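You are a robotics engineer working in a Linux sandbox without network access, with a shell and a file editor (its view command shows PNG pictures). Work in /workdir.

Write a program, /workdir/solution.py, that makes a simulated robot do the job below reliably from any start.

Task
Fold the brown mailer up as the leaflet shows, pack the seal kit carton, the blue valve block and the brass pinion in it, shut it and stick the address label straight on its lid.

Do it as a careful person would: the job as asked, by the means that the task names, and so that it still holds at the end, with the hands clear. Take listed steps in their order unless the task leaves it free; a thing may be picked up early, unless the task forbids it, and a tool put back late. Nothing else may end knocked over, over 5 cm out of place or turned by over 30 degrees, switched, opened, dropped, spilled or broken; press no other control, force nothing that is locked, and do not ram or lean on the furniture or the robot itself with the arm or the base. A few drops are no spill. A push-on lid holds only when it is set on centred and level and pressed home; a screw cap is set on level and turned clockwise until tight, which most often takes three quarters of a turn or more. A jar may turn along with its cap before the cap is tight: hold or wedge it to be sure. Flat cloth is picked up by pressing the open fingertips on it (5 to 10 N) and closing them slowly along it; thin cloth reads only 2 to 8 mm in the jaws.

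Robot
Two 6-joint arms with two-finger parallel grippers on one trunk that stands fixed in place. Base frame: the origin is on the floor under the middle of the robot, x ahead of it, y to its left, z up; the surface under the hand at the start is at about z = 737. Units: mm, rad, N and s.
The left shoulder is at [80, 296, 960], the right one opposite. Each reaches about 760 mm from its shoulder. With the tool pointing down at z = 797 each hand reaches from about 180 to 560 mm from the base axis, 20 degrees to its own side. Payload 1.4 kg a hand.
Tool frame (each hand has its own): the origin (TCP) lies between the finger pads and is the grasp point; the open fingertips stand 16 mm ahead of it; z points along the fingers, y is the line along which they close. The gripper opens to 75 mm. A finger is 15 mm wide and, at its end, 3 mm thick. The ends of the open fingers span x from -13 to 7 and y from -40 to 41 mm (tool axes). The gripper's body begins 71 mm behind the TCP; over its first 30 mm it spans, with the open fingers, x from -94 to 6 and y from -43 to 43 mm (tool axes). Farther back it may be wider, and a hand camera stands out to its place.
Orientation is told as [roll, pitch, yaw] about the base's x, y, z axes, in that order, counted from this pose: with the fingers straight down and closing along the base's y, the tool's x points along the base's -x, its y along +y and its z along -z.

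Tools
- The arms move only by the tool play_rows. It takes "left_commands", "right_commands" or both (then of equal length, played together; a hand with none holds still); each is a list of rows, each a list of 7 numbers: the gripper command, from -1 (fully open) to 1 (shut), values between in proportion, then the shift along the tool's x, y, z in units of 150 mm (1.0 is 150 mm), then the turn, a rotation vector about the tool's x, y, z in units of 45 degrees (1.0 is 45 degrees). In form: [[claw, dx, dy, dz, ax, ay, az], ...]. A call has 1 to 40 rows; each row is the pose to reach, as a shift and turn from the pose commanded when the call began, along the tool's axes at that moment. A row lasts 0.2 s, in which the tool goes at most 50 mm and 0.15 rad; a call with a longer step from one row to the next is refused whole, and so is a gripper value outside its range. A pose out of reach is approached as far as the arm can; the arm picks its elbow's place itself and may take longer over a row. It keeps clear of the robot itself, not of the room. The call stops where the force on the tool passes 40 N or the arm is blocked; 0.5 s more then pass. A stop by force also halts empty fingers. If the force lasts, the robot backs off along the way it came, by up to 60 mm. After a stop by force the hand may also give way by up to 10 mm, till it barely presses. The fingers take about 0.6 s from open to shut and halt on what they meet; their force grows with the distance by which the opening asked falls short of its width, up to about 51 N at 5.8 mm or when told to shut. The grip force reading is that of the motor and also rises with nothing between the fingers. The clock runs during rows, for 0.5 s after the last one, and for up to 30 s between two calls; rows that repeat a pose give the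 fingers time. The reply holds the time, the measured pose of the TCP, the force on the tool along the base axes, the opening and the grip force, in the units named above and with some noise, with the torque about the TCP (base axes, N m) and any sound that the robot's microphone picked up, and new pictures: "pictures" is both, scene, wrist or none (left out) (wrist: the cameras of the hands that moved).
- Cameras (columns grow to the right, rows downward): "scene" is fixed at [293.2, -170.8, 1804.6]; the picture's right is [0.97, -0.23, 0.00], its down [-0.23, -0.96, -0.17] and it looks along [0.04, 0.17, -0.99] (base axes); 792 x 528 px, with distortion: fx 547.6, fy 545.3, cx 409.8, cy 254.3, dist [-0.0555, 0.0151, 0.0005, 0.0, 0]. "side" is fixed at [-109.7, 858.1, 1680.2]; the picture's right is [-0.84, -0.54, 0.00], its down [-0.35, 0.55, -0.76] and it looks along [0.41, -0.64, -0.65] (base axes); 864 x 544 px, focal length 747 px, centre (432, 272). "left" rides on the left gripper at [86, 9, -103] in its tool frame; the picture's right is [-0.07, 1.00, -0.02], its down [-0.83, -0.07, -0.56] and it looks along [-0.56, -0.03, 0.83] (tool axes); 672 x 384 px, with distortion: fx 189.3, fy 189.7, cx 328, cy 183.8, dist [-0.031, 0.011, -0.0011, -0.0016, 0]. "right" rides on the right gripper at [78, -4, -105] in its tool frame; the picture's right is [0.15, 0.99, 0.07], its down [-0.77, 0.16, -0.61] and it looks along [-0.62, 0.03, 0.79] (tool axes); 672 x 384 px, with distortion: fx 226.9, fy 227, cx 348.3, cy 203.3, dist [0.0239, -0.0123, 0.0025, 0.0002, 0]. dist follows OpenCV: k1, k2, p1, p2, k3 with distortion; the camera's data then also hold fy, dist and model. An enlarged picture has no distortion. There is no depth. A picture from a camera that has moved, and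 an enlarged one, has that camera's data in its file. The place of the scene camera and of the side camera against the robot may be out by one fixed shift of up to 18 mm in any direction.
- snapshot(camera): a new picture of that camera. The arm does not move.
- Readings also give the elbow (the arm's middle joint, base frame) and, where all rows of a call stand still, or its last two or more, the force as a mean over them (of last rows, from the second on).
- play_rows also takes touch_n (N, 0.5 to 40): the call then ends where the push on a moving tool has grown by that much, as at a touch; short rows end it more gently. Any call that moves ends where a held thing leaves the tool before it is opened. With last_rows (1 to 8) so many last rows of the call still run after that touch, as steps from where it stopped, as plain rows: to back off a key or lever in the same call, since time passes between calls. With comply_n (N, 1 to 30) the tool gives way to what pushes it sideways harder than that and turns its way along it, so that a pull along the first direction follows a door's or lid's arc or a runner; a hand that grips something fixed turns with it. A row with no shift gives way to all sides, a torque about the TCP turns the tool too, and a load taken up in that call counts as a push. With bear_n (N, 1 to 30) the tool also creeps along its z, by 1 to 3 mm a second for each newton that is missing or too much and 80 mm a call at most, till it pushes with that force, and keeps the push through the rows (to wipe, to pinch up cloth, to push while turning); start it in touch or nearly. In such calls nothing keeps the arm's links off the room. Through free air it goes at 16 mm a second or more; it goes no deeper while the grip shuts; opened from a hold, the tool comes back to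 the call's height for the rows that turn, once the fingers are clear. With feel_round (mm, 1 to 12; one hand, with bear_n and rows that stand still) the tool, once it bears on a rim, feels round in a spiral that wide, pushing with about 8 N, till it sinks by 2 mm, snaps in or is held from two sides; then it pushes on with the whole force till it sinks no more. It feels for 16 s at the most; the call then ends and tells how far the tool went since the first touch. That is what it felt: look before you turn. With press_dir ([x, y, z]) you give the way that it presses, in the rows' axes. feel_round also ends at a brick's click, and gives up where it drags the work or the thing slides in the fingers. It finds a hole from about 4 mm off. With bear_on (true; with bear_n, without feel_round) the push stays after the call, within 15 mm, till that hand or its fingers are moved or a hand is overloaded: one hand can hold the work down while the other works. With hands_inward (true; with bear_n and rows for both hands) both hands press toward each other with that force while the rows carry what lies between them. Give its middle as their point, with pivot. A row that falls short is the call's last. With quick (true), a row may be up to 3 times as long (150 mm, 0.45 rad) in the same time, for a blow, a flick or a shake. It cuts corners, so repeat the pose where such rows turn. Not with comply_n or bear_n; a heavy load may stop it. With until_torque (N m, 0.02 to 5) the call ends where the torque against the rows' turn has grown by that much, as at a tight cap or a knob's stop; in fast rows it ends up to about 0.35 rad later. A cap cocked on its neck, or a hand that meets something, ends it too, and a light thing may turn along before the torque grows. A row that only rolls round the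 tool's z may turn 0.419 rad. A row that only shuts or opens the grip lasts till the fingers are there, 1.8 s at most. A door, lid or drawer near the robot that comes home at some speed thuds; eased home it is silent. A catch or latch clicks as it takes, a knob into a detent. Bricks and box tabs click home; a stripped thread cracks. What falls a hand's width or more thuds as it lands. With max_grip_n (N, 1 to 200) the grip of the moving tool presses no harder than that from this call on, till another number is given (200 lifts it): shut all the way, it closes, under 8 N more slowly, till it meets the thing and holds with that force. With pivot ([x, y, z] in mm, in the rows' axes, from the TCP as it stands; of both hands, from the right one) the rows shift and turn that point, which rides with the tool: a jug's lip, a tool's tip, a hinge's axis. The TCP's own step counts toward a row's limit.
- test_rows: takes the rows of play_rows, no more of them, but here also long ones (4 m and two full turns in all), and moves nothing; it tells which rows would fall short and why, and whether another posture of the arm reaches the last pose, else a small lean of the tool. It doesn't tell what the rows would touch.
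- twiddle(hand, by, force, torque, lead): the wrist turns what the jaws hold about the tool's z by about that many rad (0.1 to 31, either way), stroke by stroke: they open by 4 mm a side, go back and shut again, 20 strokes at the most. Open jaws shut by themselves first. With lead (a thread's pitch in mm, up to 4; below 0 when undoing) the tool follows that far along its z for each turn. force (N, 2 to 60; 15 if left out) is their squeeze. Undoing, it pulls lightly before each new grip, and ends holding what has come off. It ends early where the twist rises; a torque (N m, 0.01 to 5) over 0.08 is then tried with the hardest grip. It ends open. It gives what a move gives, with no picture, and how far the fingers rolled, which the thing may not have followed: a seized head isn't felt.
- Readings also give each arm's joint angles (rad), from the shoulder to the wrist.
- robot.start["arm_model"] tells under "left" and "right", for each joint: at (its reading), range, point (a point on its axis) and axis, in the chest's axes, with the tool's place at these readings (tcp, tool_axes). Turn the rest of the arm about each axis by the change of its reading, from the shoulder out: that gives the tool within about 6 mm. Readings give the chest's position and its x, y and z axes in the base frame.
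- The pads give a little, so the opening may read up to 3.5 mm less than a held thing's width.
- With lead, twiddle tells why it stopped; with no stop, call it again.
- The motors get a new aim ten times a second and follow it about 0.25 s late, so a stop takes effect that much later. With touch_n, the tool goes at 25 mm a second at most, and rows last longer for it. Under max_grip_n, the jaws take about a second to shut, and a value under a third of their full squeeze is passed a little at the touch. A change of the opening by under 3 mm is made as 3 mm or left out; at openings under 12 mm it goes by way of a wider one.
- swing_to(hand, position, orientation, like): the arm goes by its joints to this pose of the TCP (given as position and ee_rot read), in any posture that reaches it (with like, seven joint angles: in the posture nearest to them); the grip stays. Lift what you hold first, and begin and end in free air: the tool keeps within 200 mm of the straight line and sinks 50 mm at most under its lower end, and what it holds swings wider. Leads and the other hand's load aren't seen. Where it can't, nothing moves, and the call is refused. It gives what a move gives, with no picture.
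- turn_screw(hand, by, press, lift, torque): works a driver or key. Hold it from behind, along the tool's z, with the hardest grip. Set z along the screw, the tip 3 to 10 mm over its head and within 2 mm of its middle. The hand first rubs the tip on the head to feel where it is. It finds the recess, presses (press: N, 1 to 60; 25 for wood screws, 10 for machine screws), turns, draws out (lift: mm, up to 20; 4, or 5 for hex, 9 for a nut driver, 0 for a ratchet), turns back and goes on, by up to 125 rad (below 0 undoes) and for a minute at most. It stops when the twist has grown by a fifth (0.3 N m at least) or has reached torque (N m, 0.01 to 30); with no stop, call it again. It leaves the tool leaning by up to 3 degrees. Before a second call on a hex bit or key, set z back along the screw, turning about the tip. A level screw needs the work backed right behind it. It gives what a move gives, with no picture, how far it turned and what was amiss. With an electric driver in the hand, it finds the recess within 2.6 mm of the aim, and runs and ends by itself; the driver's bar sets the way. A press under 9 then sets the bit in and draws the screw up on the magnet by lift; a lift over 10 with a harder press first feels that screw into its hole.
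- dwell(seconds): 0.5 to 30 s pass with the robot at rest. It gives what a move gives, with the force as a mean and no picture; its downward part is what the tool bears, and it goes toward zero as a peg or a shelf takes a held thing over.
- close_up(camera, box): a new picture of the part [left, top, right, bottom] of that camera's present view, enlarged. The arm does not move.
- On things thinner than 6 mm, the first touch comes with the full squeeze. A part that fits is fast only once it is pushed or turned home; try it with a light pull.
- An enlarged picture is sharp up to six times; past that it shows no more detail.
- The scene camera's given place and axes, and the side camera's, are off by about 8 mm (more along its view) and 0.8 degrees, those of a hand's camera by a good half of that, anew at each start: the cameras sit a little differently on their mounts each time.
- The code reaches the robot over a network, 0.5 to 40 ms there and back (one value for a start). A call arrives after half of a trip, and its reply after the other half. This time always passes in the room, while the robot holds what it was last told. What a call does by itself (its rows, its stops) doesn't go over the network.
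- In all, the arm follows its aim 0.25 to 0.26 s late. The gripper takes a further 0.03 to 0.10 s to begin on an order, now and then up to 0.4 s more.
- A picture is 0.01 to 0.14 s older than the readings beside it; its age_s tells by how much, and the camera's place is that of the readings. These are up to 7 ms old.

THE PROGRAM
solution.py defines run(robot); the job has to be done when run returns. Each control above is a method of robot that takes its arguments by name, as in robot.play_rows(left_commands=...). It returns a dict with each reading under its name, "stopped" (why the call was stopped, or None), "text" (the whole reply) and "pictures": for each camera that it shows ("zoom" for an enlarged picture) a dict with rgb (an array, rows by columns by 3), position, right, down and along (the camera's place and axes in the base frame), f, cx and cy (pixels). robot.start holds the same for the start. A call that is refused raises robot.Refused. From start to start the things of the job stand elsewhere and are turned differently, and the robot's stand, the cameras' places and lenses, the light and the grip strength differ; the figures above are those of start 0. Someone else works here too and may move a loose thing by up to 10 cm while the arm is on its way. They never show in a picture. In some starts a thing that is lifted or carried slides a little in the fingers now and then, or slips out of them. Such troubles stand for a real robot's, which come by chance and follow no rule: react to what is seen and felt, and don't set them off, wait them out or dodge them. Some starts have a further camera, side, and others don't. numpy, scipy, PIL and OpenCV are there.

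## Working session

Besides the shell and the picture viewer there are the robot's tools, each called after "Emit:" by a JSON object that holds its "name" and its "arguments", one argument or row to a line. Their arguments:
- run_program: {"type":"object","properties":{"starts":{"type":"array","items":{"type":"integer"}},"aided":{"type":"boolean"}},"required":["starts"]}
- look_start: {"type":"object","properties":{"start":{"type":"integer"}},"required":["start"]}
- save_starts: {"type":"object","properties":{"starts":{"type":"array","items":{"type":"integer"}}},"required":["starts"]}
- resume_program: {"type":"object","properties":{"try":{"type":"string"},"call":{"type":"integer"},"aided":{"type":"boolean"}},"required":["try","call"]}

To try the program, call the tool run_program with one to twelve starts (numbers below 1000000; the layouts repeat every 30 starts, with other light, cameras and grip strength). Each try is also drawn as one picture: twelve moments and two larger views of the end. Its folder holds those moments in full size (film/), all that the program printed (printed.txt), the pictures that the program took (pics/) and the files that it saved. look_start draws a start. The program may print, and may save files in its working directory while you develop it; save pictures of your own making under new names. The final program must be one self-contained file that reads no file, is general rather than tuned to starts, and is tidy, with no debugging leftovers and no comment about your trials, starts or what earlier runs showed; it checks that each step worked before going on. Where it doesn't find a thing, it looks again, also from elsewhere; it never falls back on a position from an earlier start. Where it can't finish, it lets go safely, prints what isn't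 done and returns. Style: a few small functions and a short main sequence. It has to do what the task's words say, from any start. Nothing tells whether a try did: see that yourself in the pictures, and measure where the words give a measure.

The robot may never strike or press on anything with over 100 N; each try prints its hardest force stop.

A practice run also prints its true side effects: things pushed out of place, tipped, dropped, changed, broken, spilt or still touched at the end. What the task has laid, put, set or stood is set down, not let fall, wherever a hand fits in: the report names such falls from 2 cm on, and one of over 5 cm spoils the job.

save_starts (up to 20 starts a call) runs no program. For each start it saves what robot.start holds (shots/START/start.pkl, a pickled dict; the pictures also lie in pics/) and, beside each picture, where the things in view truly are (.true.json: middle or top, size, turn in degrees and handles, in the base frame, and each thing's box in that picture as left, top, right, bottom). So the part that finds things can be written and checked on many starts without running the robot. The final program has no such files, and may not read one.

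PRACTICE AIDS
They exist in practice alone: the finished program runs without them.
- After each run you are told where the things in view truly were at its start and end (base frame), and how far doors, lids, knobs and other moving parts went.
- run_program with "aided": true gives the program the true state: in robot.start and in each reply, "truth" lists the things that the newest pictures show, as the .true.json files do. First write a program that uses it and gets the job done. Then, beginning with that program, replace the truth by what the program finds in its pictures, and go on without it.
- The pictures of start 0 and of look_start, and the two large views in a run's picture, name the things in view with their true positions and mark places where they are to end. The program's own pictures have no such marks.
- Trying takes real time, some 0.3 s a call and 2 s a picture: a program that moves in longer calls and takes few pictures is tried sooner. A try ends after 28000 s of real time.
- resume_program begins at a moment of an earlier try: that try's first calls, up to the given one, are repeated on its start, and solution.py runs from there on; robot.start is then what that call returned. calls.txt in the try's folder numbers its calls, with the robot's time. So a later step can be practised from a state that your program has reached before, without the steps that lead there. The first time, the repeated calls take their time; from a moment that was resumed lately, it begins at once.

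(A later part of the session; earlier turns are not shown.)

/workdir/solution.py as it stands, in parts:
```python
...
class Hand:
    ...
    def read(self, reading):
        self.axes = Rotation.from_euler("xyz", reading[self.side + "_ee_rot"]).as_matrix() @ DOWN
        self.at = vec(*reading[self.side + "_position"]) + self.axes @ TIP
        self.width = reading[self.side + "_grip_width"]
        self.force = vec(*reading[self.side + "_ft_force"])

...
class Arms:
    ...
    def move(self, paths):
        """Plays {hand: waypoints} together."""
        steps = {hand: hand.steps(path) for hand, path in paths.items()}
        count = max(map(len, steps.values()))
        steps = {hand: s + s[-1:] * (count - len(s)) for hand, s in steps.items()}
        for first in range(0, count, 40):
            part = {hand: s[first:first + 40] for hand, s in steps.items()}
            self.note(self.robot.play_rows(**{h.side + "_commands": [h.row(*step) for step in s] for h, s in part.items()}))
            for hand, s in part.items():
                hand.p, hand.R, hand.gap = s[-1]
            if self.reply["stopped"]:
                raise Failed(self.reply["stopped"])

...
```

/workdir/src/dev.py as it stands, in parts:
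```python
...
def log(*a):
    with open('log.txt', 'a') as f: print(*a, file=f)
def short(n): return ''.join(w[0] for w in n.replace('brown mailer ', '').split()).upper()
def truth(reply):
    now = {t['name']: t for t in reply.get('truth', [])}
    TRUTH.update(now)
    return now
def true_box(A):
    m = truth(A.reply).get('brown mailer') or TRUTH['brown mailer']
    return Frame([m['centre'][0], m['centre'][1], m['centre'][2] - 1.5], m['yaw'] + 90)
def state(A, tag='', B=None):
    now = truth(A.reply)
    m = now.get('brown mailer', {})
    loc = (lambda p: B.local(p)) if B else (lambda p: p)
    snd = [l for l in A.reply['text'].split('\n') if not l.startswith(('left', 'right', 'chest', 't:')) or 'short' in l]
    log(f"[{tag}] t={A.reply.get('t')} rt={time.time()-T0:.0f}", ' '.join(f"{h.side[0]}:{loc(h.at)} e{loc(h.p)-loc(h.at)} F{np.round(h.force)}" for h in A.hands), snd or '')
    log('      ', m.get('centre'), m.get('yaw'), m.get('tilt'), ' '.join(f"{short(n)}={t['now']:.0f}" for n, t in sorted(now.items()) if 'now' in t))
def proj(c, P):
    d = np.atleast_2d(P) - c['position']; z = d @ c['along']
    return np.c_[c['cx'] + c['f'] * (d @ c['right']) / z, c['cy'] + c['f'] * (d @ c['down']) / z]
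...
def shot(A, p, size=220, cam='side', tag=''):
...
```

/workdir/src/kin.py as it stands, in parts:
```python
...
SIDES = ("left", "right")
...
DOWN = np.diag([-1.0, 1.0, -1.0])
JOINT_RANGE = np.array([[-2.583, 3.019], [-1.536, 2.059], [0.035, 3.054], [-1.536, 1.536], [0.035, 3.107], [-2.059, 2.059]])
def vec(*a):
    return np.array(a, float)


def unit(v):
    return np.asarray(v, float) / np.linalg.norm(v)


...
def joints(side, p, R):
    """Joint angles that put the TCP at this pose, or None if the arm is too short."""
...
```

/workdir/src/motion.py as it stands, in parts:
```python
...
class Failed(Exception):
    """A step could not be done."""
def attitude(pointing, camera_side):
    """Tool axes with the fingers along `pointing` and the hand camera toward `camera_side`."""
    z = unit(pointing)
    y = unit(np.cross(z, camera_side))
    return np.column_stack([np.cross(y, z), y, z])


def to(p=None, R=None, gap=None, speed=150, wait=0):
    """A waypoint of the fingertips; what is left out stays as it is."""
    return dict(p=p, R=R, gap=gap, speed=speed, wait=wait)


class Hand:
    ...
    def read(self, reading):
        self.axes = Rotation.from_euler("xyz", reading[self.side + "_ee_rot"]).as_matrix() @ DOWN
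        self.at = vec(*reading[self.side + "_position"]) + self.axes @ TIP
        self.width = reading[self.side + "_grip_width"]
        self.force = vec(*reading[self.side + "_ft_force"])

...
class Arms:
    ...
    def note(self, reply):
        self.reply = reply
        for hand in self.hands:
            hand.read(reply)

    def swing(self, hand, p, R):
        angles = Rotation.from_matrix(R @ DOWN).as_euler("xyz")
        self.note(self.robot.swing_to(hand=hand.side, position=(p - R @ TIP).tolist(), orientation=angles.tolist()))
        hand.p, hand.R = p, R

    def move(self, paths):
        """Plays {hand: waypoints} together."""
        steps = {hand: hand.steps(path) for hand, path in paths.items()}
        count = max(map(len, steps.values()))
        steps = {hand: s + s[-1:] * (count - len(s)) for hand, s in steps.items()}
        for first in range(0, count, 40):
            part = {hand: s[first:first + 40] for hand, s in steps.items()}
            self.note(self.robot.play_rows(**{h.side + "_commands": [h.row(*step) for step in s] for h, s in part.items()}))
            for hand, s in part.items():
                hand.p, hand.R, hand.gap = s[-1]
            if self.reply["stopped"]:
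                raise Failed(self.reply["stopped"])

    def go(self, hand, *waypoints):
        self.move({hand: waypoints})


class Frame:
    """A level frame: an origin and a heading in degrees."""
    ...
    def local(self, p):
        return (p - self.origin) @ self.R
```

Emit:
{"name": "run_program", "arguments": {
  "starts": [22],
  "aided": true
}}

```text
start 22: the program ran to its end; ended at 41 s after 33 calls; force stops 0; side effects: sp box is still touched; picture: runs/005_start22/film.png
truly, at the start (base frame, mm): brown mailer middle [347.0, -32.0, 747.0], turned -74.0 degrees; seal kit carton middle [377.0, 300.0, 754.0], turned 3.0 degrees; brown mailer inside top [351.0, -31.0, 749.0], turned -74.0 degrees; blue valve block middle [545.0, 286.0, 753.0], turned 140.0 degrees; brass pinion middle [531.0, 369.0, 754.0], turned -157.0 degrees; address label middle [533.0, -412.0, 821.0], turned -88.0 degrees; brown mailer front wall middle [248.0, -60.0, 747.0], turned to 0.0 degrees (shut 90.0, open 0.0); brown mailer right outer wall middle [386.0, -172.0, 747.0], turned to -0.0 degrees (shut 90.0, open 0.0); brown mailer right front ear middle [285.0, -190.0, 747.0], turned to -0.0 degrees (shut 90.0, open 0.0); brown mailer back wall middle [447.0, -5.0, 747.0], turned to -0.0 degrees (shut 90.0, open 0.0); brown mailer right wall top middle [397.0, -210.0, 747.0], turned to 0.0 degrees (shut 90.0, open 0.0); brown mailer right back ear middle [481.0, -135.0, 747.0], turned to 0.0 degrees (shut 90.0, open 0.0); brown mailer left front ear middle [213.0, 71.0, 747.0], turned to -0.0 degrees (shut 90.0, open 0.0); brown mailer left outer wall middle [308.0, 107.0, 747.0], turned to 0.0 degrees (shut 90.0, open 0.0); brown mailer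 right inner wall middle [407.0, -248.0, 747.0], turned to 0.0 degrees (shut 90.0, open 0.0); brown mailer left back ear middle [409.0, 125.0, 747.0], turned to 0.0 degrees (shut 90.0, open 0.0)
truly, at the end (base frame, mm): brown mailer middle [342.0, -15.0, 747.0], turned -81.0 degrees; seal kit carton middle [377.0, 300.0, 754.0], turned 3.0 degrees; brown mailer inside top [346.0, -15.0, 749.0], turned -81.0 degrees; blue valve block middle [545.0, 286.0, 753.0], turned 140.0 degrees; brass pinion middle [531.0, 369.0, 754.0], turned -157.0 degrees; address label middle [533.0, -412.0, 821.0], turned -88.0 degrees; brown mailer back wall middle [444.0, 1.0, 747.0], turned to 0.0 degrees (shut 90.0, open 0.0); brown mailer right outer wall middle [365.0, -158.0, 747.0], turned to 0.0 degrees (shut 90.0, open 0.0); brown mailer left front ear middle [220.0, 102.0, 747.0], turned to 0.6 degrees (shut 90.0, open 0.0); brown mailer right back ear middle [464.0, -132.0, 747.0], turned to 0.0 degrees (shut 90.0, open 0.0); brown mailer front wall middle [240.0, -32.0, 747.0], turned to -0.0 degrees (shut 90.0, open 0.0); brown mailer right wall top middle [372.0, -198.0, 747.0], turned to 0.1 degrees (shut 90.0, open 0.0); brown mailer right front ear middle [263.0, -165.0, 747.0], turned to 0.0 degrees (shut 90.0, open 0.0); brown mailer right inner wall middle [378.0, -236.0, 747.0], turned to 0.0 degrees (shut 90.0, open 0.0); brown mailer left outer wall middle [318.0, 128.0, 747.0], turned to -0.0 degrees (shut 90.0, open 0.0); brown mailer lid middle [544.0, 18.0, 747.0], turned to -0.0 degrees (shut 90.0, open 0.0)
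truly, parts that move: brown mailer front wall turns from 90 (shut) to 0 (open) degrees: 0 at the start, 0 to 0 on the way, -0 at the end; brown mailer right outer wall turns from 90 (shut) to 0 (open) degrees: -0 at the start, -0 to -0 on the way, 0 at the end; brown mailer right front ear turns from 90 (shut) to 0 (open) degrees: -0 at the start, -0 to -0 on the way, 0 at the end; brown mailer back wall turns from 90 (shut) to 0 (open) degrees: -0 at the start, -0 to -0 on the way, 0 at the end; brown mailer right wall top turns from 90 (shut) to 0 (open) degrees: 0 at the start, 0 to 0.1 on the way, 0.1 at the end; brown mailer right back ear turns from 90 (shut) to 0 (open) degrees: 0 at the start, 0 to 0 on the way, 0 at the end; brown mailer left front ear turns from 90 (shut) to 0 (open) degrees: -0 at the start, -0 to 0.6 on the way, 0.6 at the end; brown mailer left outer wall turns from 90 (shut) to 0 (open) degrees: 0 at the start, 0 to 0 on the way, -0 at the end
```

```bash
cd /workdir; ./last
```

```text
runs/005_start22
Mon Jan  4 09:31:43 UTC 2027
[press] t=4.7 rt=4 l:[  0.6 136.9   3. ] e[ -0.6   3.1 -11. ] F[-2.  1.  8.] r:[   1.2 -139.5    2.2] e[ -1.2  -0.5 -10.2] F[ 0. -0.  7.] 
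       [347.0, -32.0, 747.0] -74.0 0 LBE=0 LFE=0 LIW=-0 LOW=-0 LWT=0 RBE=0 RFE=-0 RIW=-0 ROW=-0 RWT=0
[drag] t=6.6 rt=9 l:[ -5.9 124.5   3. ] e[  5.9  15.5 -11. ] F[-0. -3.  8.] r:[  29.1 -145.7    2.8] e[-29.1   5.7 -10.8] F[ 1. -3.  7.] 
       [343.0, -16.0, 747.0] -80.0 0 LBE=0 LFE=0 LIW=0 LOW=-0 LWT=0 RBE=0 RFE=0 RIW=0 ROW=-0 RWT=0
[up] t=7.5 rt=11 l:[ -3.1 139.4  37.1] e[3.1 0.6 2.9] F[ 0. -0. -1.] r:[  -0.2 -144.7   37.6] e[0.2 4.7 2.4] F[-1. -1. -3.] 
       [342.0, -15.0, 747.0] -81.0 0 LBE=0 LFE=0 LIW=0 LOW=-0 LWT=0 RBE=0 RFE=0 RIW=0 ROW=-0 RWT=0
[hold] t=10.2 rt=15 l:[-93.5 176.6  -2.2] e[-1.5  1.4 -1.8] F[-0.  1.  2.] r:[ 33.1 -59.8   3.9] e[ -3.1  -0.2 -25.9] F[-2. -2. 12.] 
       [342.0, -15.0, 747.0] -81.0 0 BW=0 FW=0 LFE=0 LIW=0 LOW=-0 LWT=0 RBE=0 RFE=0 ROW=0 RWT=0
[edge] t=11.4 rt=17 l:[-96.9 166.5  -2.8] e[ 1.9 -5.5 -0.2] F[-1.  4.  2.] r:[ 33.1 -59.8   3.9] e[ -3.1  -0.2 -25.9] F[-1.  0. 11.] 
       [342.0, -15.0, 747.0] -81.0 0 BW=0 FW=-0 LFE=-0 LIW=0 LOW=-0 LWT=0 RBE=0 RFE=0 ROW=0 RWT=0
[a15] t=12.5 rt=20 l:[-94.6 161.8  12.4] e[-0.4 -2.6  1.3] F[ 1.  0. -1.] r:[ 33.1 -59.8   3.9] e[ -3.1  -0.2 -25.9] F[ 0. -1. 12.] 
       [342.0, -15.0, 747.0] -81.0 0 BW=0 FW=-0 LFE=1 LIW=0 LOW=-0 LWT=0 RBE=0 RFE=0 ROW=0 RWT=0
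[a30] t=13.6 rt=22 l:[-94.9 156.4  24.7] e[-0.1 -2.5  1.8] F[ 1.  1. -2.] r:[ 33.1 -59.8   3.9] e[ -3.1  -0.2 -25.9] F[-2. -0. 11.] 
       [342.0, -15.0, 747.0] -81.0 0 BW=0 FW=-0 LFE=1 LIW=-0 LOW=-0 LWT=0 RBE=0 RFE=0 ROW=0 RWT=0
[a45] t=14.7 rt=24 l:[-94.4 147.   35.1] e[-0.6 -1.5  2.4] F[ 1.  0. -2.] r:[ 33.1 -59.8   3.9] e[ -3.1  -0.2 -25.9] F[-1. -1. 12.] 
       [342.0, -15.0, 747.0] -81.0 0 BW=0 FW=-0 LFE=1 LIW=-0 LOW=-0 LWT=0 RBE=0 RFE=0 ROW=0 RWT=0
[90] t=15.8 rt=27 l:[-94.6 111.1  38.2] e[-0.4 -1.1 -0.2] F[-2.  3.  0.] r:[ 33.1 -59.8   3.9] e[ -3.1  -0.2 -25.9] F[-2. -0. 12.] 
       [342.0, -15.0, 747.0] -81.0 0 BW=0 FW=-0 LFE=1 LIW=-0 LOW=-0 LWT=0 RBE=0 RFE=0 ROW=0 RWT=0
[rel] t=17.0 rt=29 l:[-95.5 179.1  37.1] e[0.5 0.9 0.9] F[ 2. -2. -1.] r:[ 33.1 -59.8   3.9] e[ -3.1  -0.2 -25.9] F[-2. -2. 12.] 
       [342.0, -15.0, 747.0] -81.0 0 BW=0 FW=-0 LFE=1 LIW=-0 LOW=-0 LWT=0 RBE=0 RFE=0 ROW=0 RWT=0
[135] t=18.9 rt=32 l:[-93.3  72.6  38.5] e[-1.7 -2.6 -0.5] F[-3.  6.  2.] r:[ 33.1 -59.9   3.9] e[ -3.1  -0.1 -25.9] F[-0. -1. 11.] 
       [342.0, -15.0, 747.0] -81.0 0 BW=0 FW=-0 LFE=1 LOW=-0 LWT=0 RBE=0 RFE=0 RIW=0 ROW=0 RWT=0
[rel] t=20.4 rt=35 l:[-95.4 180.1  49.7] e[ 0.4 -0.1  0.3] F[ 3. -4. -1.] r:[ 33.  -59.6   3.8] e[ -3.   -0.4 -25.8] F[-2. -2. 11.] 
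       [342.0, -15.0, 747.0] -81.0 0 BW=0 FW=-0 LFE=1 LIW=-0 LOW=-0 LWT=0 RBE=0 RFE=0 ROW=0 RWT=0
[5s] t=25.9 rt=43 l:[-95.5 180.2  49.6] e[ 0.5 -0.2  0.4] F[ 2. -2. -0.] r:[ 33.1 -59.8   3.9] e[ -3.1  -0.2 -25.9] F[-1. -2. 11.] 
       [342.0, -15.0, 747.0] -81.0 0 BW=0 FW=-0 LFE=1 LIW=-0 LOW=-0 LWT=0 RBE=0 RFE=0 ROW=0 RWT=0
[fw] t=27.1 rt=46 l:[-136.3  180.3   55.3] e[ -18.7 -120.3  -59.3] F[ 2. -1.  0.] r:[ 33.1 -59.8   3.9] e[ -3.1  -0.2 -25.9] F[-1. -1. 12.] ["left hand out of reach, approached as far as the arm can: row 3 (row 3: the arm would meet the robot's body; short by 
       [342.0, -15.0, 747.0] -81.0 0 BW=0 FW=-0 LFE=1 LIW=-0 LOW=-0 LWT=0 RBE=0 RFE=0 ROW=0 RWT=0
[edge] t=28.4 rt=49 l:[-136.8  195.4   56.7] e[   1.8 -135.4  -59.7] F[-0. -2. -2.] r:[ 33.1 -59.8   3.9] e[ -3.1  -0.2 -25.9] F[-1. -1. 11.] ["left hand out of reach, approached as far as the arm can: row 4 (row 4: the arm would meet the robot's body; short b
       [342.0, -15.0, 747.0] -81.0 0 BW=0 FW=-0 LFE=1 LIW=-0 LOW=-0 LWT=0 RBE=0 RFE=0 ROW=0 RWT=0
[a15] t=29.1 rt=50 l:[-136.8  195.4   56.7] e[   4.5 -135.4  -39.9] F[ 1. -2. -0.] r:[ 33.1 -59.8   3.9] e[ -3.1  -0.2 -25.9] F[-1. -2. 12.] ["left hand out of reach, approached as far as the arm can: row 1 (row 1: the arm would meet the robot's body; short by
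       [342.0, -15.0, 747.0] -81.0 0 BW=0 FW=-0 LFE=1 LIW=-0 LOW=-0 LWT=0 RBE=0 RFE=0 ROW=0 RWT=0
[a30] t=29.8 rt=51 l:[-136.8  195.4   56.7] e[  11.  -135.4  -24.2] F[ 0. -2.  0.] r:[ 33.1 -59.8   3.9] e[ -3.1  -0.2 -25.9] F[-1. -2. 12.] ["left hand out of reach, approached as far as the arm can: row 1 (row 1: the arm would meet the robot's body; short by
       [342.0, -15.0, 747.0] -81.0 0 BW=0 FW=-0 LFE=1 LIW=-0 LOW=-0 LWT=0 RBE=0 RFE=0 ROW=0 RWT=0
[a45] t=30.5 rt=52 l:[-136.8  195.4   56.7] e[  21.4 -135.4  -10.7] F[ 1. -2. -0.] r:[ 33.1 -59.8   3.9] e[ -3.1  -0.2 -25.9] F[-2. -1. 11.] ["left hand out of reach, approached as far as the arm can: row 1 (row 1: the arm would meet the robot's body; short by
       [342.0, -15.0, 747.0] -81.0 0 BW=0 FW=-0 LFE=1 LIW=-0 LOW=-0 LWT=0 RBE=0 RFE=0 ROW=0 RWT=0
[90] t=31.2 rt=54 l:[-136.8  195.4   56.7] e[  65.8 -135.4   -8.7] F[ 1. -2. -0.] r:[ 33.1 -59.8   3.9] e[ -3.1  -0.2 -25.9] F[-1. -1. 12.] ["left hand out of reach, approached as far as the arm can: row 1 (row 1: the arm would meet the robot's body; short by 
       [342.0, -15.0, 747.0] -81.0 0 BW=0 FW=-0 LFE=1 LIW=-0 LOW=-0 LWT=0 RBE=0 RFE=0 ROW=0 RWT=0
[rel] t=32.4 rt=56 l:[-135.1  119.4   58.5] e[-14.9 -59.4 -10.5] F[-1.  4.  1.] r:[ 33.2 -59.9   3.9] e[ -3.2  -0.1 -25.9] F[-0. -1. 12.] 
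       [342.0, -15.0, 747.0] -81.0 0 BW=0 FW=-0 LFE=1 LOW=-0 LWT=0 RBE=0 RFE=0 RIW=0 ROW=0 RWT=0
[130] t=33.7 rt=58 l:[-136.7  200.8   63.1] e[ 106.7 -140.8  -15.1] F[ 1. -3. -0.] r:[ 33.1 -59.8   3.9] e[ -3.1  -0.2 -25.9] F[-1. -0. 11.] ["left hand out of reach, approached as far as the arm can: row 4 (row 4: the arm would meet the robot's body; short by
       [342.0, -15.0, 747.0] -81.0 0 BW=0 FW=-0 LFE=1 LIW=-0 LOW=-0 LWT=0 RBE=0 RFE=0 ROW=0 RWT=0
[rel] t=35.2 rt=61 l:[-137.1   85.    76.1] e[-12.9 -25.  -16.1] F[-2.  4. -0.] r:[ 33.1 -59.8   3.9] e[ -3.1  -0.2 -25.9] F[-2.  1. 11.] 
       [342.0, -15.0, 747.0] -81.0 0 BW=0 FW=-0 LFE=1 LOW=-0 L=-0 RBE=0 RFE=0 RIW=0 ROW=0 RWT=0
[5s] t=40.7 rt=69 l:[-136.8   84.6   76.2] e[-13.2 -24.6 -16.2] F[-1.  2. -0.] r:[ 33.2 -59.8   3.9] e[ -3.2  -0.2 -25.9] F[-1.  0. 12.] 
       [342.0, -15.0, 747.0] -81.0 0 BW=0 FW=-0 LFE=1 LOW=-0 L=-0 RBE=0 RFE=0 RIW=0 ROW=0 RWT=0
[{"name": "brown mailer", "centre": [342.0, -15.0, 747.0], "size": [216.0, 133.0, 3.0], "yaw": -81.0, "tilt": 0, "foot_top_z": [746.0, 749.0]}, {"name": "seal kit carton", "centre": [377.0, 300.0, 754.0], "size": [65.0, 42.0, 17.0], "yaw": 3.0, "tilt": 0, "foo
```

View /workdir/pics/m.png

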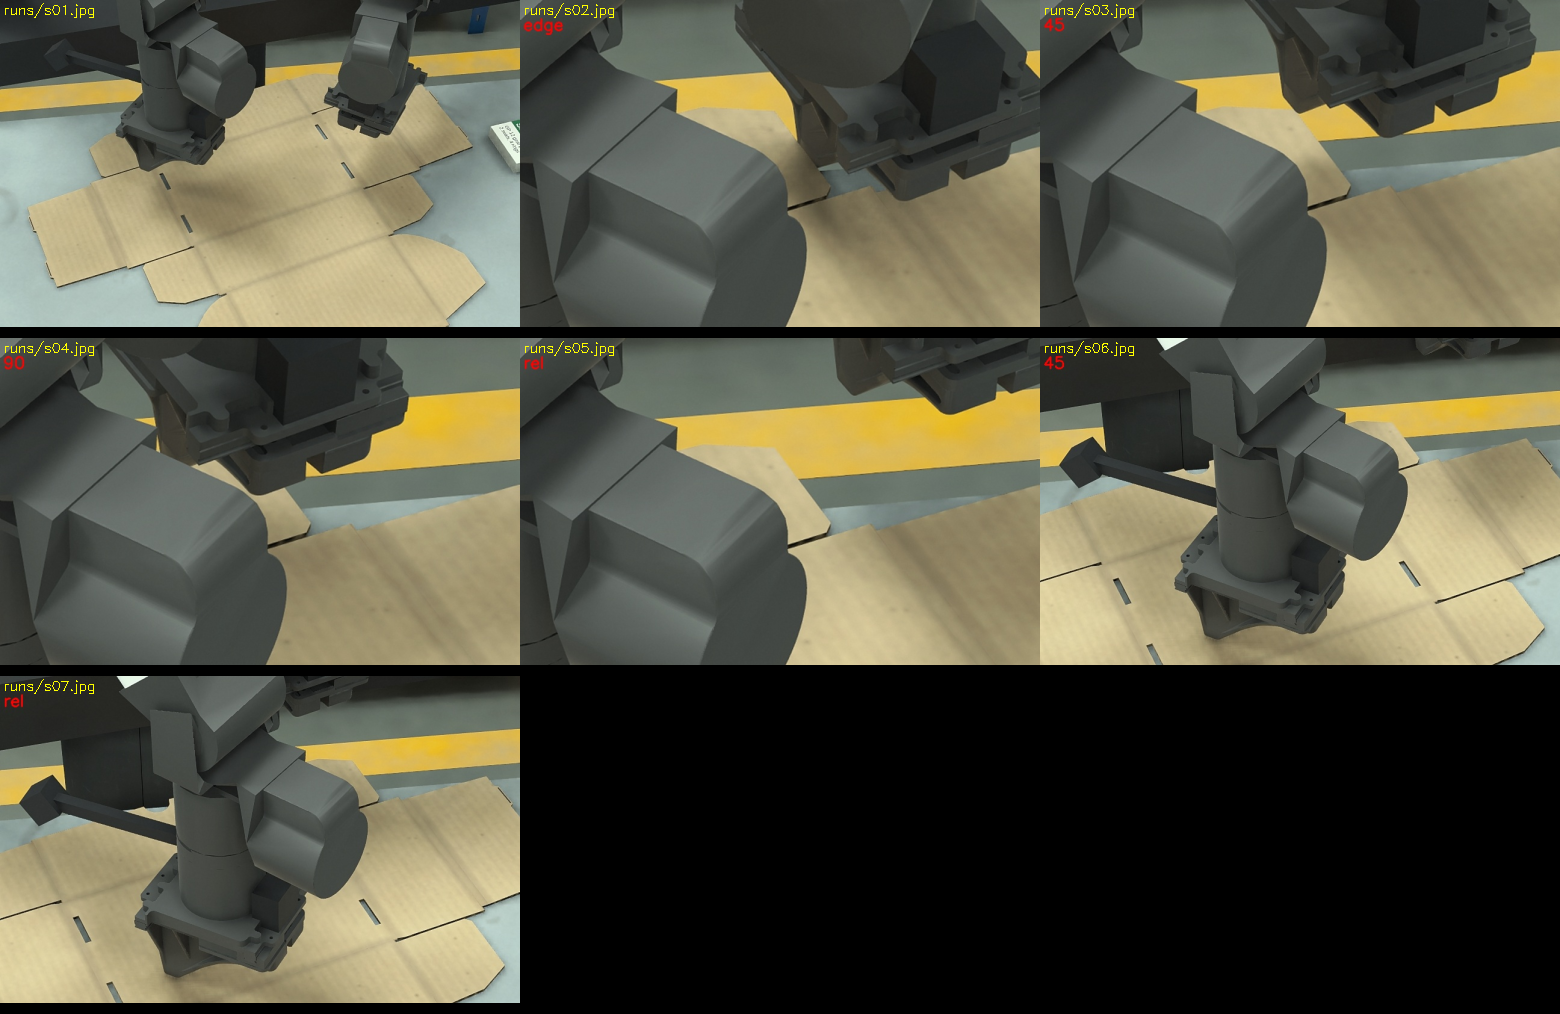

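```bash
cd /workdir; grep -o '\["left hand out.*' $(find runs/005* -name log.txt) | head -2; find runs/005* -name log.txt
```

```text
["left hand out of reach, approached as far as the arm can: row 3 (row 3: the arm would meet the robot's body; short by 22.0 mm and 0.0 rad)"]
["left hand out of reach, approached as far as the arm can: row 4 (row 4: the arm would meet the robot's body; short by 5.0 mm and 0.0 rad)"]
runs/005_start22/log.txt
```

```bash
cd /workdir; python3 - <<'E'
import re
s=open('src/motion.py').read()
s=s.replace('''            if self.reply["stopped"]:
                raise Failed(self.reply["stopped"])''','''            if self.reply["stopped"] or "out of reach" in self.reply["text"]:
                raise Failed(self.reply["stopped"] or self.reply["text"].splitlines()[-1])''')
open('src/motion.py','w').write(s)
s=open('src/dev.py').read()
a=s.index('def state'); b=s.index('def proj')
s=s[:a]+'''LAST = {}
def state(A, tag='', B=None):
    now = truth(A.reply)
    m = now.get('brown mailer', {})
    loc = (lambda p: B.local(p)) if B else (lambda p: p)
    snd = [l for l in A.reply['text'].split('\\n') if not l.startswith(('left', 'right', 'chest', 't:')) or 'short' in l]
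    f = lambda v: ','.join(f'{x:.0f}' for x in v)
    items = {h.side[0]: f"({f(loc(h.at))} e {f(loc(h.p)-loc(h.at))})" for h in A.hands}
    for h in A.hands:
        if np.abs(h.at - LAST.get(h.side, 0)).max() < 1.5 and np.abs(h.p - LAST.get(h.side + 'p', 0)).max() < .1: del items[h.side[0]]
        else: LAST[h.side] = h.at; LAST[h.side + 'p'] = h.p; items[h.side[0]] += f"F{f(h.force)}"
    if m: items['box'] = f"{f(m['centre'])},{m['yaw']+90:.0f},{m['tilt']}"
    items.update({short(n): f"{round(t['now'])}" for n, t in sorted(now.items()) if 'now' in t})
    log(f"[{tag}] {A.reply.get('t')}", ' '.join(f'{k}={v}' for k, v in items.items() if LAST.get(k, '0') != v), snd or '')
    LAST.update(items)
'''+s[b:]
open('src/dev.py','w').write(s)
E
cat > exp/e3.py <<'E'

def drag(A,G):
    L,R=A.hands; B=true_box(A)
    att={h:attitude(-Z,vec(-1,h.sign,0)) for h in A.hands}
    for h in A.hands: A.swing(h,B(0,140*h.sign,120),att[h])
    A.move({h:[to(B(0,140*h.sign,20),gap=0),to(B(0,140*h.sign,-4),speed=60)] for h in A.hands}); state(A,'press',B)
    goal={h:G(B.local(h.at)) for h in A.hands}
    for k in range(3):
        A.move({h:[to(h.p+(goal[h]-h.at)*[1,1,0],speed=60)] for h in A.hands}); state(A,'drag',G)
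    A.move({h:[to(h.at*[1,1,0]+h.p*Z),to(h.at+40*Z)] for h in A.hands}); state(A,'up',G)

def run(robot):
    A=Arms(robot); L,R=A.hands
    B=true_box(A); z0=B.origin[2]
    c=robot.start['pictures']['scene']; p=vec(560,130,900); v=unit(p-vec(100,0,0)-c['position'])
    zt=unit(X-v*(v@X))
    for i,(cs,gap) in enumerate([(v,75),(v,0),(np.cross(zt,v),0)]):
        A.swing(L,p,attitude(zt,cs)); A.go(L,to(gap=gap,wait=3))
        u=proj(c,p-zt*110)[0]
        z=robot.close_up(camera='scene',box=[int(u[0]-130),int(u[1]-90),int(u[0]+130),int(u[1]+90)])['pictures']['zoom']
        ax=L.axes[:,1] if i<2 else L.axes[:,0]
        g=np.mgrid[-130:130:0.5,-270:20:0.5]; P=L.at+g[0].reshape(-1,1)*ax+g[1].reshape(-1,1)*L.axes[:,2]
        uv=proj(z,P).reshape(g[0].shape+(2,)).astype(np.float32)
        im=cv2.remap(z['rgb'][:,:,::-1],uv[...,0],uv[...,1],1); im=(255*(im/255.)**.6).astype(np.uint8)
        for k in range(20,520,40): cv2.line(im,(0,k),(600,k),(0,0,255) if k==260 else (0,200,200),1)
        for k in range(20,580,40): cv2.line(im,(k,0),(k,600),(0,0,255) if k==540 else (0,200,200),1)
        cv2.imwrite(f'g{i}.png',im)
    drag(A,Frame([390,0,z0],0))
    B=true_box(A)
    RL=attitude(vec(0,-np.sin(.5),-np.cos(.5)),-X)
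    A.move({R:[to(B(30,-60,40)),to(B(30,-60,-22),speed=80)],L:[to(B(-95,180,40),B.R@RL),to(B(-95,180,-4),speed=60)]}); state(A,'hold',B)
    A.go(L,to(B(-95,150,-3),speed=30)); state(A,'edge',B)
    def arc(a,r): return B(-95,105+3+r*np.cos(np.radians(a)),r*np.sin(np.radians(a)))
    for a in (15,30,45):
        A.go(L,to(arc(a,42),speed=30)); state(A,f'a{a}',B)
    robot.snapshot(camera='left')
    A.go(L,to(B(-95,110,38),B.R@DOWN,speed=60)); state(A,'90',B)
    A.go(L,to(B(-95,180,38))); state(A,'rel',B)
    A.go(L,to(B(-95,110,45)),to(B(-95,70,38),speed=60)); state(A,'135',B)
    A.go(L,to(B(-95,110,50)),to(B(-95,180,50))); state(A,'rel',B)
    A.note(robot.dwell(seconds=5)); state(A,'5s',B)
    RF=attitude(vec(.25,0,-1),Y)
    A.go(L,to(B(-150,180,60),B.R@RF),to(B(-155,80,40)),to(B(-155,80,-4),speed=60)); state(A,'fw',B)
    A.go(L,to(B(-120,80,-3),speed=30)); state(A,'edge',B)
    def arc(a,r): return B(-66.5-3-r*np.cos(np.radians(a)),80,r*np.sin(np.radians(a)))
    for a in (15,30,45):
        A.go(L,to(arc(a,52),speed=30)); state(A,f'a{a}',B)
    robot.snapshot(camera='left')
    A.go(L,to(B(-71,80,48),B.R@attitude(-Z,Y),speed=60)); state(A,'90',B)
    A.go(L,to(B(-150,80,48))); state(A,'rel',B)
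    A.go(L,to(B(-71,80,55)),to(B(-30,80,48),speed=60)); state(A,'130',B)
    A.go(L,to(B(-71,80,60)),to(B(-150,80,60))); state(A,'rel',B)
    A.note(robot.dwell(seconds=5)); state(A,'5s',B)
    shot(A,B(-60,50,30),200,tag='rel')
E
./mk exp/e3.py
```

```text
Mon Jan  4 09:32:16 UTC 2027
```

Emit:
{"name": "run_program", "arguments": {
  "starts": [0],
  "aided": true
}}

```text
start 0: the program crashed; ended at 0 s after 1 calls; force stops 0; side effects: none; picture: runs/006_start0/film.png
truly, at the start (base frame, mm): brown mailer middle [382.0, 15.0, 739.0], turned -96.0 degrees; seal kit carton middle [328.0, 345.0, 746.0], turned 45.0 degrees; brown mailer inside top [386.0, 15.0, 740.0], turned -96.0 degrees; blue valve block middle [481.0, 296.0, 745.0], turned -13.0 degrees; brass pinion middle [250.0, 260.0, 745.0], turned 61.0 degrees; address label middle [371.0, -345.0, 812.0], turned -84.0 degrees; label feeder middle [406.0, -342.0, 775.0], turned -84.0 degrees; brown mailer left front ear middle [297.0, 161.0, 739.0], turned to -0.0 degrees (shut 90.0, open 0.0); brown mailer left inner wall middle [408.0, 238.0, 739.0], turned to 0.0 degrees (shut 90.0, open 0.0); brown mailer left wall top middle [403.0, 199.0, 739.0], turned to 0.0 degrees (shut 90.0, open 0.0); brown mailer left outer wall middle [399.0, 160.0, 739.0], turned to 0.0 degrees (shut 90.0, open 0.0); brown mailer right inner wall middle [357.0, -207.0, 739.0], turned to 0.0 degrees (shut 90.0, open 0.0); brown mailer right wall top middle [362.0, -168.0, 739.0], turned to 0.0 degrees (shut 90.0, open 0.0); brown mailer front wall middle [280.0, 27.0, 739.0], turned to 0.0 degrees (shut 90.0, open 0.0); brown mailer left back ear middle [499.0, 138.0, 739.0], turned to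 0.0 degrees (shut 90.0, open 0.0); brown mailer right outer wall middle [366.0, -129.0, 739.0], turned to -0.0 degrees (shut 90.0, open 0.0)
truly, at the end (base frame, mm): brown mailer middle [382.0, 15.0, 739.0], turned -96.0 degrees; seal kit carton middle [328.0, 345.0, 746.0], turned 45.0 degrees; brown mailer inside top [386.0, 15.0, 740.0], turned -96.0 degrees; blue valve block middle [481.0, 296.0, 745.0], turned -13.0 degrees; brass pinion middle [250.0, 260.0, 745.0], turned 61.0 degrees; address label middle [371.0, -345.0, 812.0], turned -84.0 degrees; label feeder middle [406.0, -342.0, 775.0], turned -84.0 degrees; brown mailer left front ear middle [297.0, 161.0, 739.0], turned to -0.0 degrees (shut 90.0, open 0.0); brown mailer left inner wall middle [408.0, 238.0, 739.0], turned to 0.0 degrees (shut 90.0, open 0.0); brown mailer left wall top middle [403.0, 199.0, 739.0], turned to 0.0 degrees (shut 90.0, open 0.0); brown mailer left outer wall middle [399.0, 160.0, 739.0], turned to 0.0 degrees (shut 90.0, open 0.0); brown mailer right inner wall middle [357.0, -207.0, 739.0], turned to 0.0 degrees (shut 90.0, open 0.0); brown mailer right wall top middle [362.0, -168.0, 739.0], turned to 0.0 degrees (shut 90.0, open 0.0); brown mailer front wall middle [280.0, 27.0, 739.0], turned to 0.0 degrees (shut 90.0, open 0.0); brown mailer left back ear middle [499.0, 138.0, 739.0], turned to 0.0 degrees (shut 90.0, open 0.0); brown mailer right outer wall middle [366.0, -129.0, 739.0], turned to -0.0 degrees (shut 90.0, open 0.0)
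truly, parts that move: brown mailer left front ear turns from 90 (shut) to 0 (open) degrees: -0 at the start, -0 to -0 on the way, -0 at the end; brown mailer left inner wall turns from 90 (shut) to 0 (open) degrees: 0 at the start, 0 to 0 on the way, 0 at the end; brown mailer left wall top turns from 90 (shut) to 0 (open) degrees: 0 at the start, 0 to 0 on the way, 0 at the end; brown mailer left outer wall turns from 90 (shut) to 0 (open) degrees: 0 at the start, 0 to 0 on the way, 0 at the end; brown mailer right inner wall turns from 90 (shut) to 0 (open) degrees: 0 at the start, 0 to 0 on the way, 0 at the end; brown mailer right wall top turns from 90 (shut) to 0 (open) degrees: 0 at the start, 0 to 0 on the way, 0 at the end; brown mailer front wall turns from 90 (shut) to 0 (open) degrees: 0 at the start, 0 to 0 on the way, 0 at the end; brown mailer left back ear turns from 90 (shut) to 0 (open) degrees: 0 at the start, 0 to 0 on the way, 0 at the end
Traceback (most recent call last):
  File "solution.py", line 198, in run
    A.swing(L,p,attitude(zt,cs)); A.go(L,to(gap=gap,wait=3))
    ~~~~~~~^^^^^^^^^^^^^^^^^^^^^
  File "solution.py", line 106, in swing
    self.note(self.robot.swing_to(hand=hand.side, position=(p - R @ TIP).tolist(), orientation=angles.tolist()))
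              ~~~~~~~~~~~~~~~~~~~^^^^^^^^^^^^^^^^^^^^^^^^^^^^^^^^^^^^^^^^^^^^^^^^^^^^^^^^^^^^^^^^^^^^^^^^^^^^^^
Refused: it found no way there; nothing moved
```

```bash
cd /workdir; ./last; d=$(ls -d runs/* | tail -1); python3 -c "
import cv2,numpy as np
cv2.imwrite('pics/m.png',np.hstack([cv2.imread(f'$d/g{i}.png') for i in range(3)]))"
```

```text
runs/006_start0
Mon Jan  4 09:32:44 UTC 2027[ WARN:0@0.006] global loadsave.cpp:275 findDecoder imread_('runs/006_start0/g0.png'): can't open/read file: check file path/integrity
[ WARN:0@0.006] global loadsave.cpp:275 findDecoder imread_('runs/006_start0/g1.png'): can't open/read file: check file path/integrity
[ WARN:0@0.006] global loadsave.cpp:275 findDecoder imread_('runs/006_start0/g2.png'): can't open/read file: check file path/integrity
Traceback (most recent call last):
  File "<string>", line 3, in <module>
    cv2.imwrite('pics/m.png',np.hstack([cv2.imread(f'runs/006_start0/g{i}.png') for i in range(3)]))
    ~~~~~~~~~~~^^^^^^^^^^^^^^^^^^^^^^^^^^^^^^^^^^^^^^^^^^^^^^^^^^^^^^^^^^^^^^^^^^^^^^^^^^^^^^^^^^^^^
cv2.error: OpenCV(4.12.0) :-1: error: (-5:Bad argument) in function 'imwrite'
> Overload resolution failed:
>  - img data type = object is not supported
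>  - Expected Ptr<cv::UMat> for argument 'img'
```

View /workdir/pics/m.png

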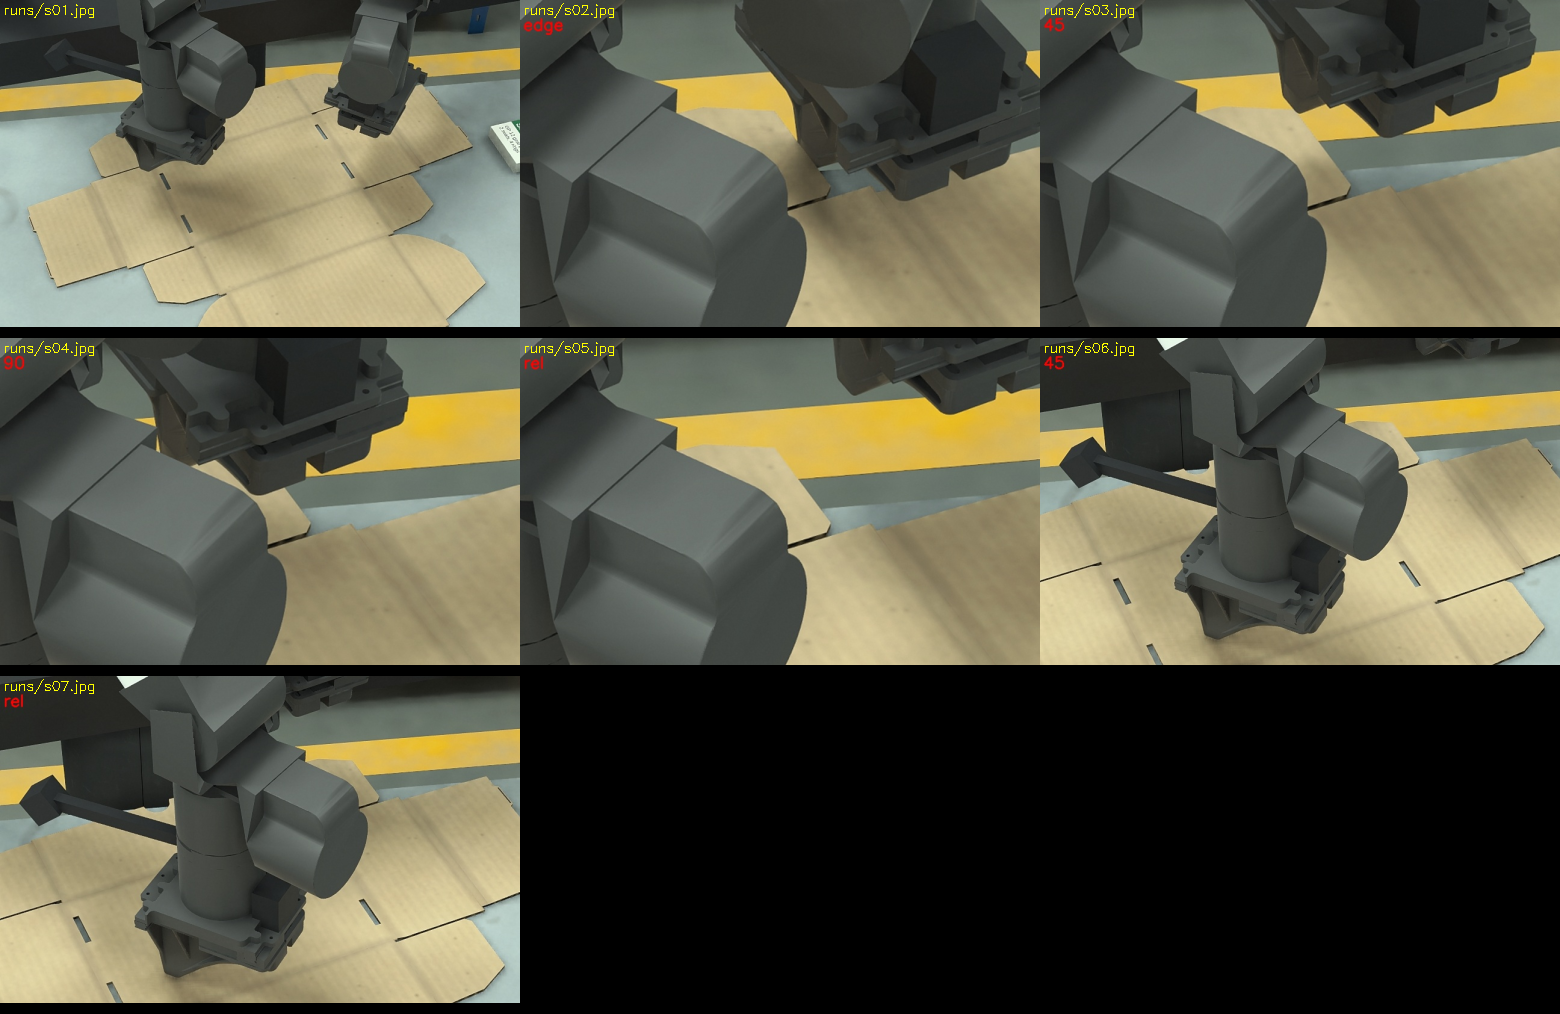

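```bash
cd /workdir; cat > dry.py <<'E'
"""Kinematic dry run of solution.py against a saved start (no physics)."""
import sys,pickle,json,glob,os,runpy,numpy as np
from scipy.spatial.transform import Rotation
exec(open('/workdir/src/kin.py').read())
class Mock:
    class Refused(Exception): pass
    def __init__(s,n,box=None):
        s.start=pickle.load(open(f'/workdir/shots/{n}/start.pkl','rb'))
        s.start['truth']=json.load(open(f'/workdir/shots/{n}/pics/000_scene.true.json'))['things']
        if box: s.start['truth'][0]['centre'][:2]=box[:2]; s.start['truth'][0]['yaw']=box[2]-90
        s.pose={h:(np.array(s.start[h+'_position']),Rotation.from_euler('xyz',s.start[h+'_ee_rot']).as_matrix()@DOWN) for h in SIDES}
        s.t=0; s.n=0; s.said=set(); s.gap={h:75 for h in SIDES}
    def check(s,h):
        import traceback
        q=joints(h,*s.pose[h]); msg=None
        if q is None: msg='too far'
        else:
            m=np.minimum(q-JOINT_RANGE[:,0],JOINT_RANGE[:,1]-q)
            if m.min()<0.02: msg=f'joint {m.argmin()+1}'
        if msg is None and 'selfhit' in G: msg=G['selfhit'](s.pose,s.gap,h)
        if msg and (s.n,h) not in s.said:
            s.said.add((s.n,h)); print('!!',s.n,h,msg,np.round(s.pose[h][0]),[f'{f.name}:{f.lineno}' for f in traceback.extract_stack() if 'solution' in f.filename and f.name not in('go','move')])
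    def reply(s):
        r=dict(s.start); r['t']=round(s.t,1); s.n+=1
        for h in SIDES:
            r[h+'_position']=s.pose[h][0].tolist(); r[h+'_ee_rot']=Rotation.from_matrix(s.pose[h][1]@DOWN).as_euler('xyz').tolist()
        r['pictures']=dict(r['pictures'],zoom=r['pictures']['side']); return r
    def swing_to(s,hand,position,orientation,**k):
        s.pose[hand]=(np.array(position),Rotation.from_euler('xyz',orientation).as_matrix()@DOWN); s.check(hand); s.t+=1.2; return s.reply()
    def play_rows(s,**k):
        p0=dict(s.pose); hs=[h for h in SIDES if h+'_commands' in k]
        for i in range(len(k[hs[0]+'_commands'])):
            for h in hs:
                r=np.array(k[h+'_commands'][i]); p,R=p0[h]; new=(p+R@r[1:4]*150,R@Rotation.from_rotvec(r[4:]*np.pi/4).as_matrix())
                if np.linalg.norm(new[0]-s.pose[h][0])>50: print('!! step',s.n)
                s.pose[h]=new; s.gap[h]=(1-r[0])*37.5
            for h in hs: s.check(h)
            s.t+=.2
        s.t+=.5; return s.reply()
    def __getattr__(s,n): return lambda **k: s.reply()
G={}
if os.path.exists('/workdir/geo.py'): G=runpy.run_path('/workdir/geo.py')
os.makedirs('/tmp/dry',exist_ok=True); os.chdir('/tmp/dry'); os.system('rm -f /tmp/dry/*')
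m=Mock(int(sys.argv[1]),[float(x) for x in sys.argv[2:5]])
runpy.run_path('/workdir/solution.py')['run'](m); print('dry ok: t',round(m.t),'calls',m.n)
E
sed -i 's/p=vec(560,130,900)/p=vec(640,100,990)/' exp/e3.py; sed -i 's/^cd \/workdir; d=/cd \/workdir; rm -f pics\/m.png; d=/' last; ./mk exp/e3.py; python3 dry.py 0 390 0 0
```

```text
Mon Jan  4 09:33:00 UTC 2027
dry ok: t 43 calls 40
```

Emit:
{"name": "run_program", "arguments": {
  "starts": [0],
  "aided": true
}}

```text
start 0: the program crashed; ended at 49 s after 36 calls; force stops 0; side effects: sp box is still touched; picture: runs/007_start0/film.png
truly, at the start (base frame, mm): brown mailer middle [382.0, 15.0, 739.0], turned -96.0 degrees; seal kit carton middle [328.0, 345.0, 746.0], turned 45.0 degrees; brown mailer inside top [386.0, 15.0, 740.0], turned -96.0 degrees; blue valve block middle [481.0, 296.0, 745.0], turned -13.0 degrees; brass pinion middle [250.0, 260.0, 745.0], turned 61.0 degrees; address label middle [371.0, -345.0, 812.0], turned -84.0 degrees; label feeder middle [406.0, -342.0, 775.0], turned -84.0 degrees; brown mailer left front ear middle [297.0, 161.0, 739.0], turned to -0.0 degrees (shut 90.0, open 0.0); brown mailer left inner wall middle [408.0, 238.0, 739.0], turned to 0.0 degrees (shut 90.0, open 0.0); brown mailer left wall top middle [403.0, 199.0, 739.0], turned to 0.0 degrees (shut 90.0, open 0.0); brown mailer left outer wall middle [399.0, 160.0, 739.0], turned to 0.0 degrees (shut 90.0, open 0.0); brown mailer right inner wall middle [357.0, -207.0, 739.0], turned to 0.0 degrees (shut 90.0, open 0.0); brown mailer right wall top middle [362.0, -168.0, 739.0], turned to 0.0 degrees (shut 90.0, open 0.0); brown mailer front wall middle [280.0, 27.0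, 739.0], turned to 0.0 degrees (shut 90.0, open 0.0); brown mailer left back ear middle [499.0, 138.0, 739.0], turned to 0.0 degrees (shut 90.0, open 0.0); brown mailer right outer wall middle [366.0, -129.0, 739.0], turned to -0.0 degrees (shut 90.0, open 0.0)
truly, at the end (base frame, mm): brown mailer middle [388.0, 4.0, 739.0], turned -92.0 degrees; seal kit carton middle [328.0, 345.0, 746.0], turned 45.0 degrees; brown mailer inside top [392.0, 4.0, 740.0], turned -92.0 degrees; blue valve block middle [481.0, 296.0, 745.0], turned -13.0 degrees; brass pinion middle [250.0, 260.0, 745.0], turned 61.0 degrees; address label middle [371.0, -345.0, 812.0], turned -84.0 degrees; brown mailer right outer wall middle [382.0, -141.0, 739.0], turned to 0.0 degrees (shut 90.0, open 0.0); brown mailer back wall middle [492.0, -1.0, 739.0], turned to 0.0 degrees (shut 90.0, open 0.0); brown mailer left front ear middle [293.0, 143.0, 739.0], turned to 0.0 degrees (shut 90.0, open 0.0); brown mailer right back ear middle [484.0, -135.0, 739.0], turned to 0.0 degrees (shut 90.0, open 0.0); brown mailer front wall middle [286.0, 8.0, 739.0], turned to -0.0 degrees (shut 90.0, open 0.0); brown mailer left outer wall middle [395.0, 149.0, 739.0], turned to 0.0 degrees (shut 90.0, open 0.0); brown mailer right wall top middle [380.0, -181.0, 739.0], turned to 0.0 degrees (shut 90.0, open 0.0); brown mailer right front ear middle [281.0, -127.0, 739.0], turned to 0.0 degrees (shut 90.0, open 0.0); brown mailer left wall top middle [396.0, 189.0, 739.0], turned to 0.0 degrees (shut 90.0, open 0.0); brown mailer right inner wall middle [379.0, -220.0, 739.0], turned to -0.0 degrees (shut 90.0, open 0.0)
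truly, parts that move: brown mailer left front ear turns from 90 (shut) to 0 (open) degrees: -0 at the start, -0 to -0 on the way, 0 at the end; brown mailer left inner wall turns from 90 (shut) to 0 (open) degrees: 0 at the start, 0 to 0 on the way, -0 at the end; brown mailer left wall top turns from 90 (shut) to 0 (open) degrees: 0 at the start, 0 to 0 on the way, 0 at the end; brown mailer left outer wall turns from 90 (shut) to 0 (open) degrees: 0 at the start, 0 to 0 on the way, 0 at the end; brown mailer right inner wall turns from 90 (shut) to 0 (open) degrees: 0 at the start, 0 to 0 on the way, -0 at the end; brown mailer right wall top turns from 90 (shut) to 0 (open) degrees: 0 at the start, 0 to 0 on the way, 0 at the end; brown mailer front wall turns from 90 (shut) to 0 (open) degrees: 0 at the start, 0 to 0 on the way, -0 at the end; brown mailer left back ear turns from 90 (shut) to 0 (open) degrees: 0 at the start, 0 to 0 on the way, 0 at the end
Traceback (most recent call last):
  File "solution.py", line 231, in run
    A.go(L,to(B(-71,80,55)),to(B(-30,80,48),speed=60)); state(A,'130',B)
    ~~~~^^^^^^^^^^^^^^^^^^^^^^^^^^^^^^^^^^^^^^^^^^^^^^
  File "solution.py", line 123, in go
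    self.move({hand: waypoints})
    ~~~~~~~~~^^^^^^^^^^^^^^^^^^^
  File "solution.py", line 120, in move
    raise Failed(self.reply["stopped"] or self.reply["text"].splitlines()[-1])
<run_path>.Failed: chest axes: [[1.0, 0.0, 0.0001], [0.0, 1.0, 0.0], [-0.0001, 0.0, 1.0]]
```

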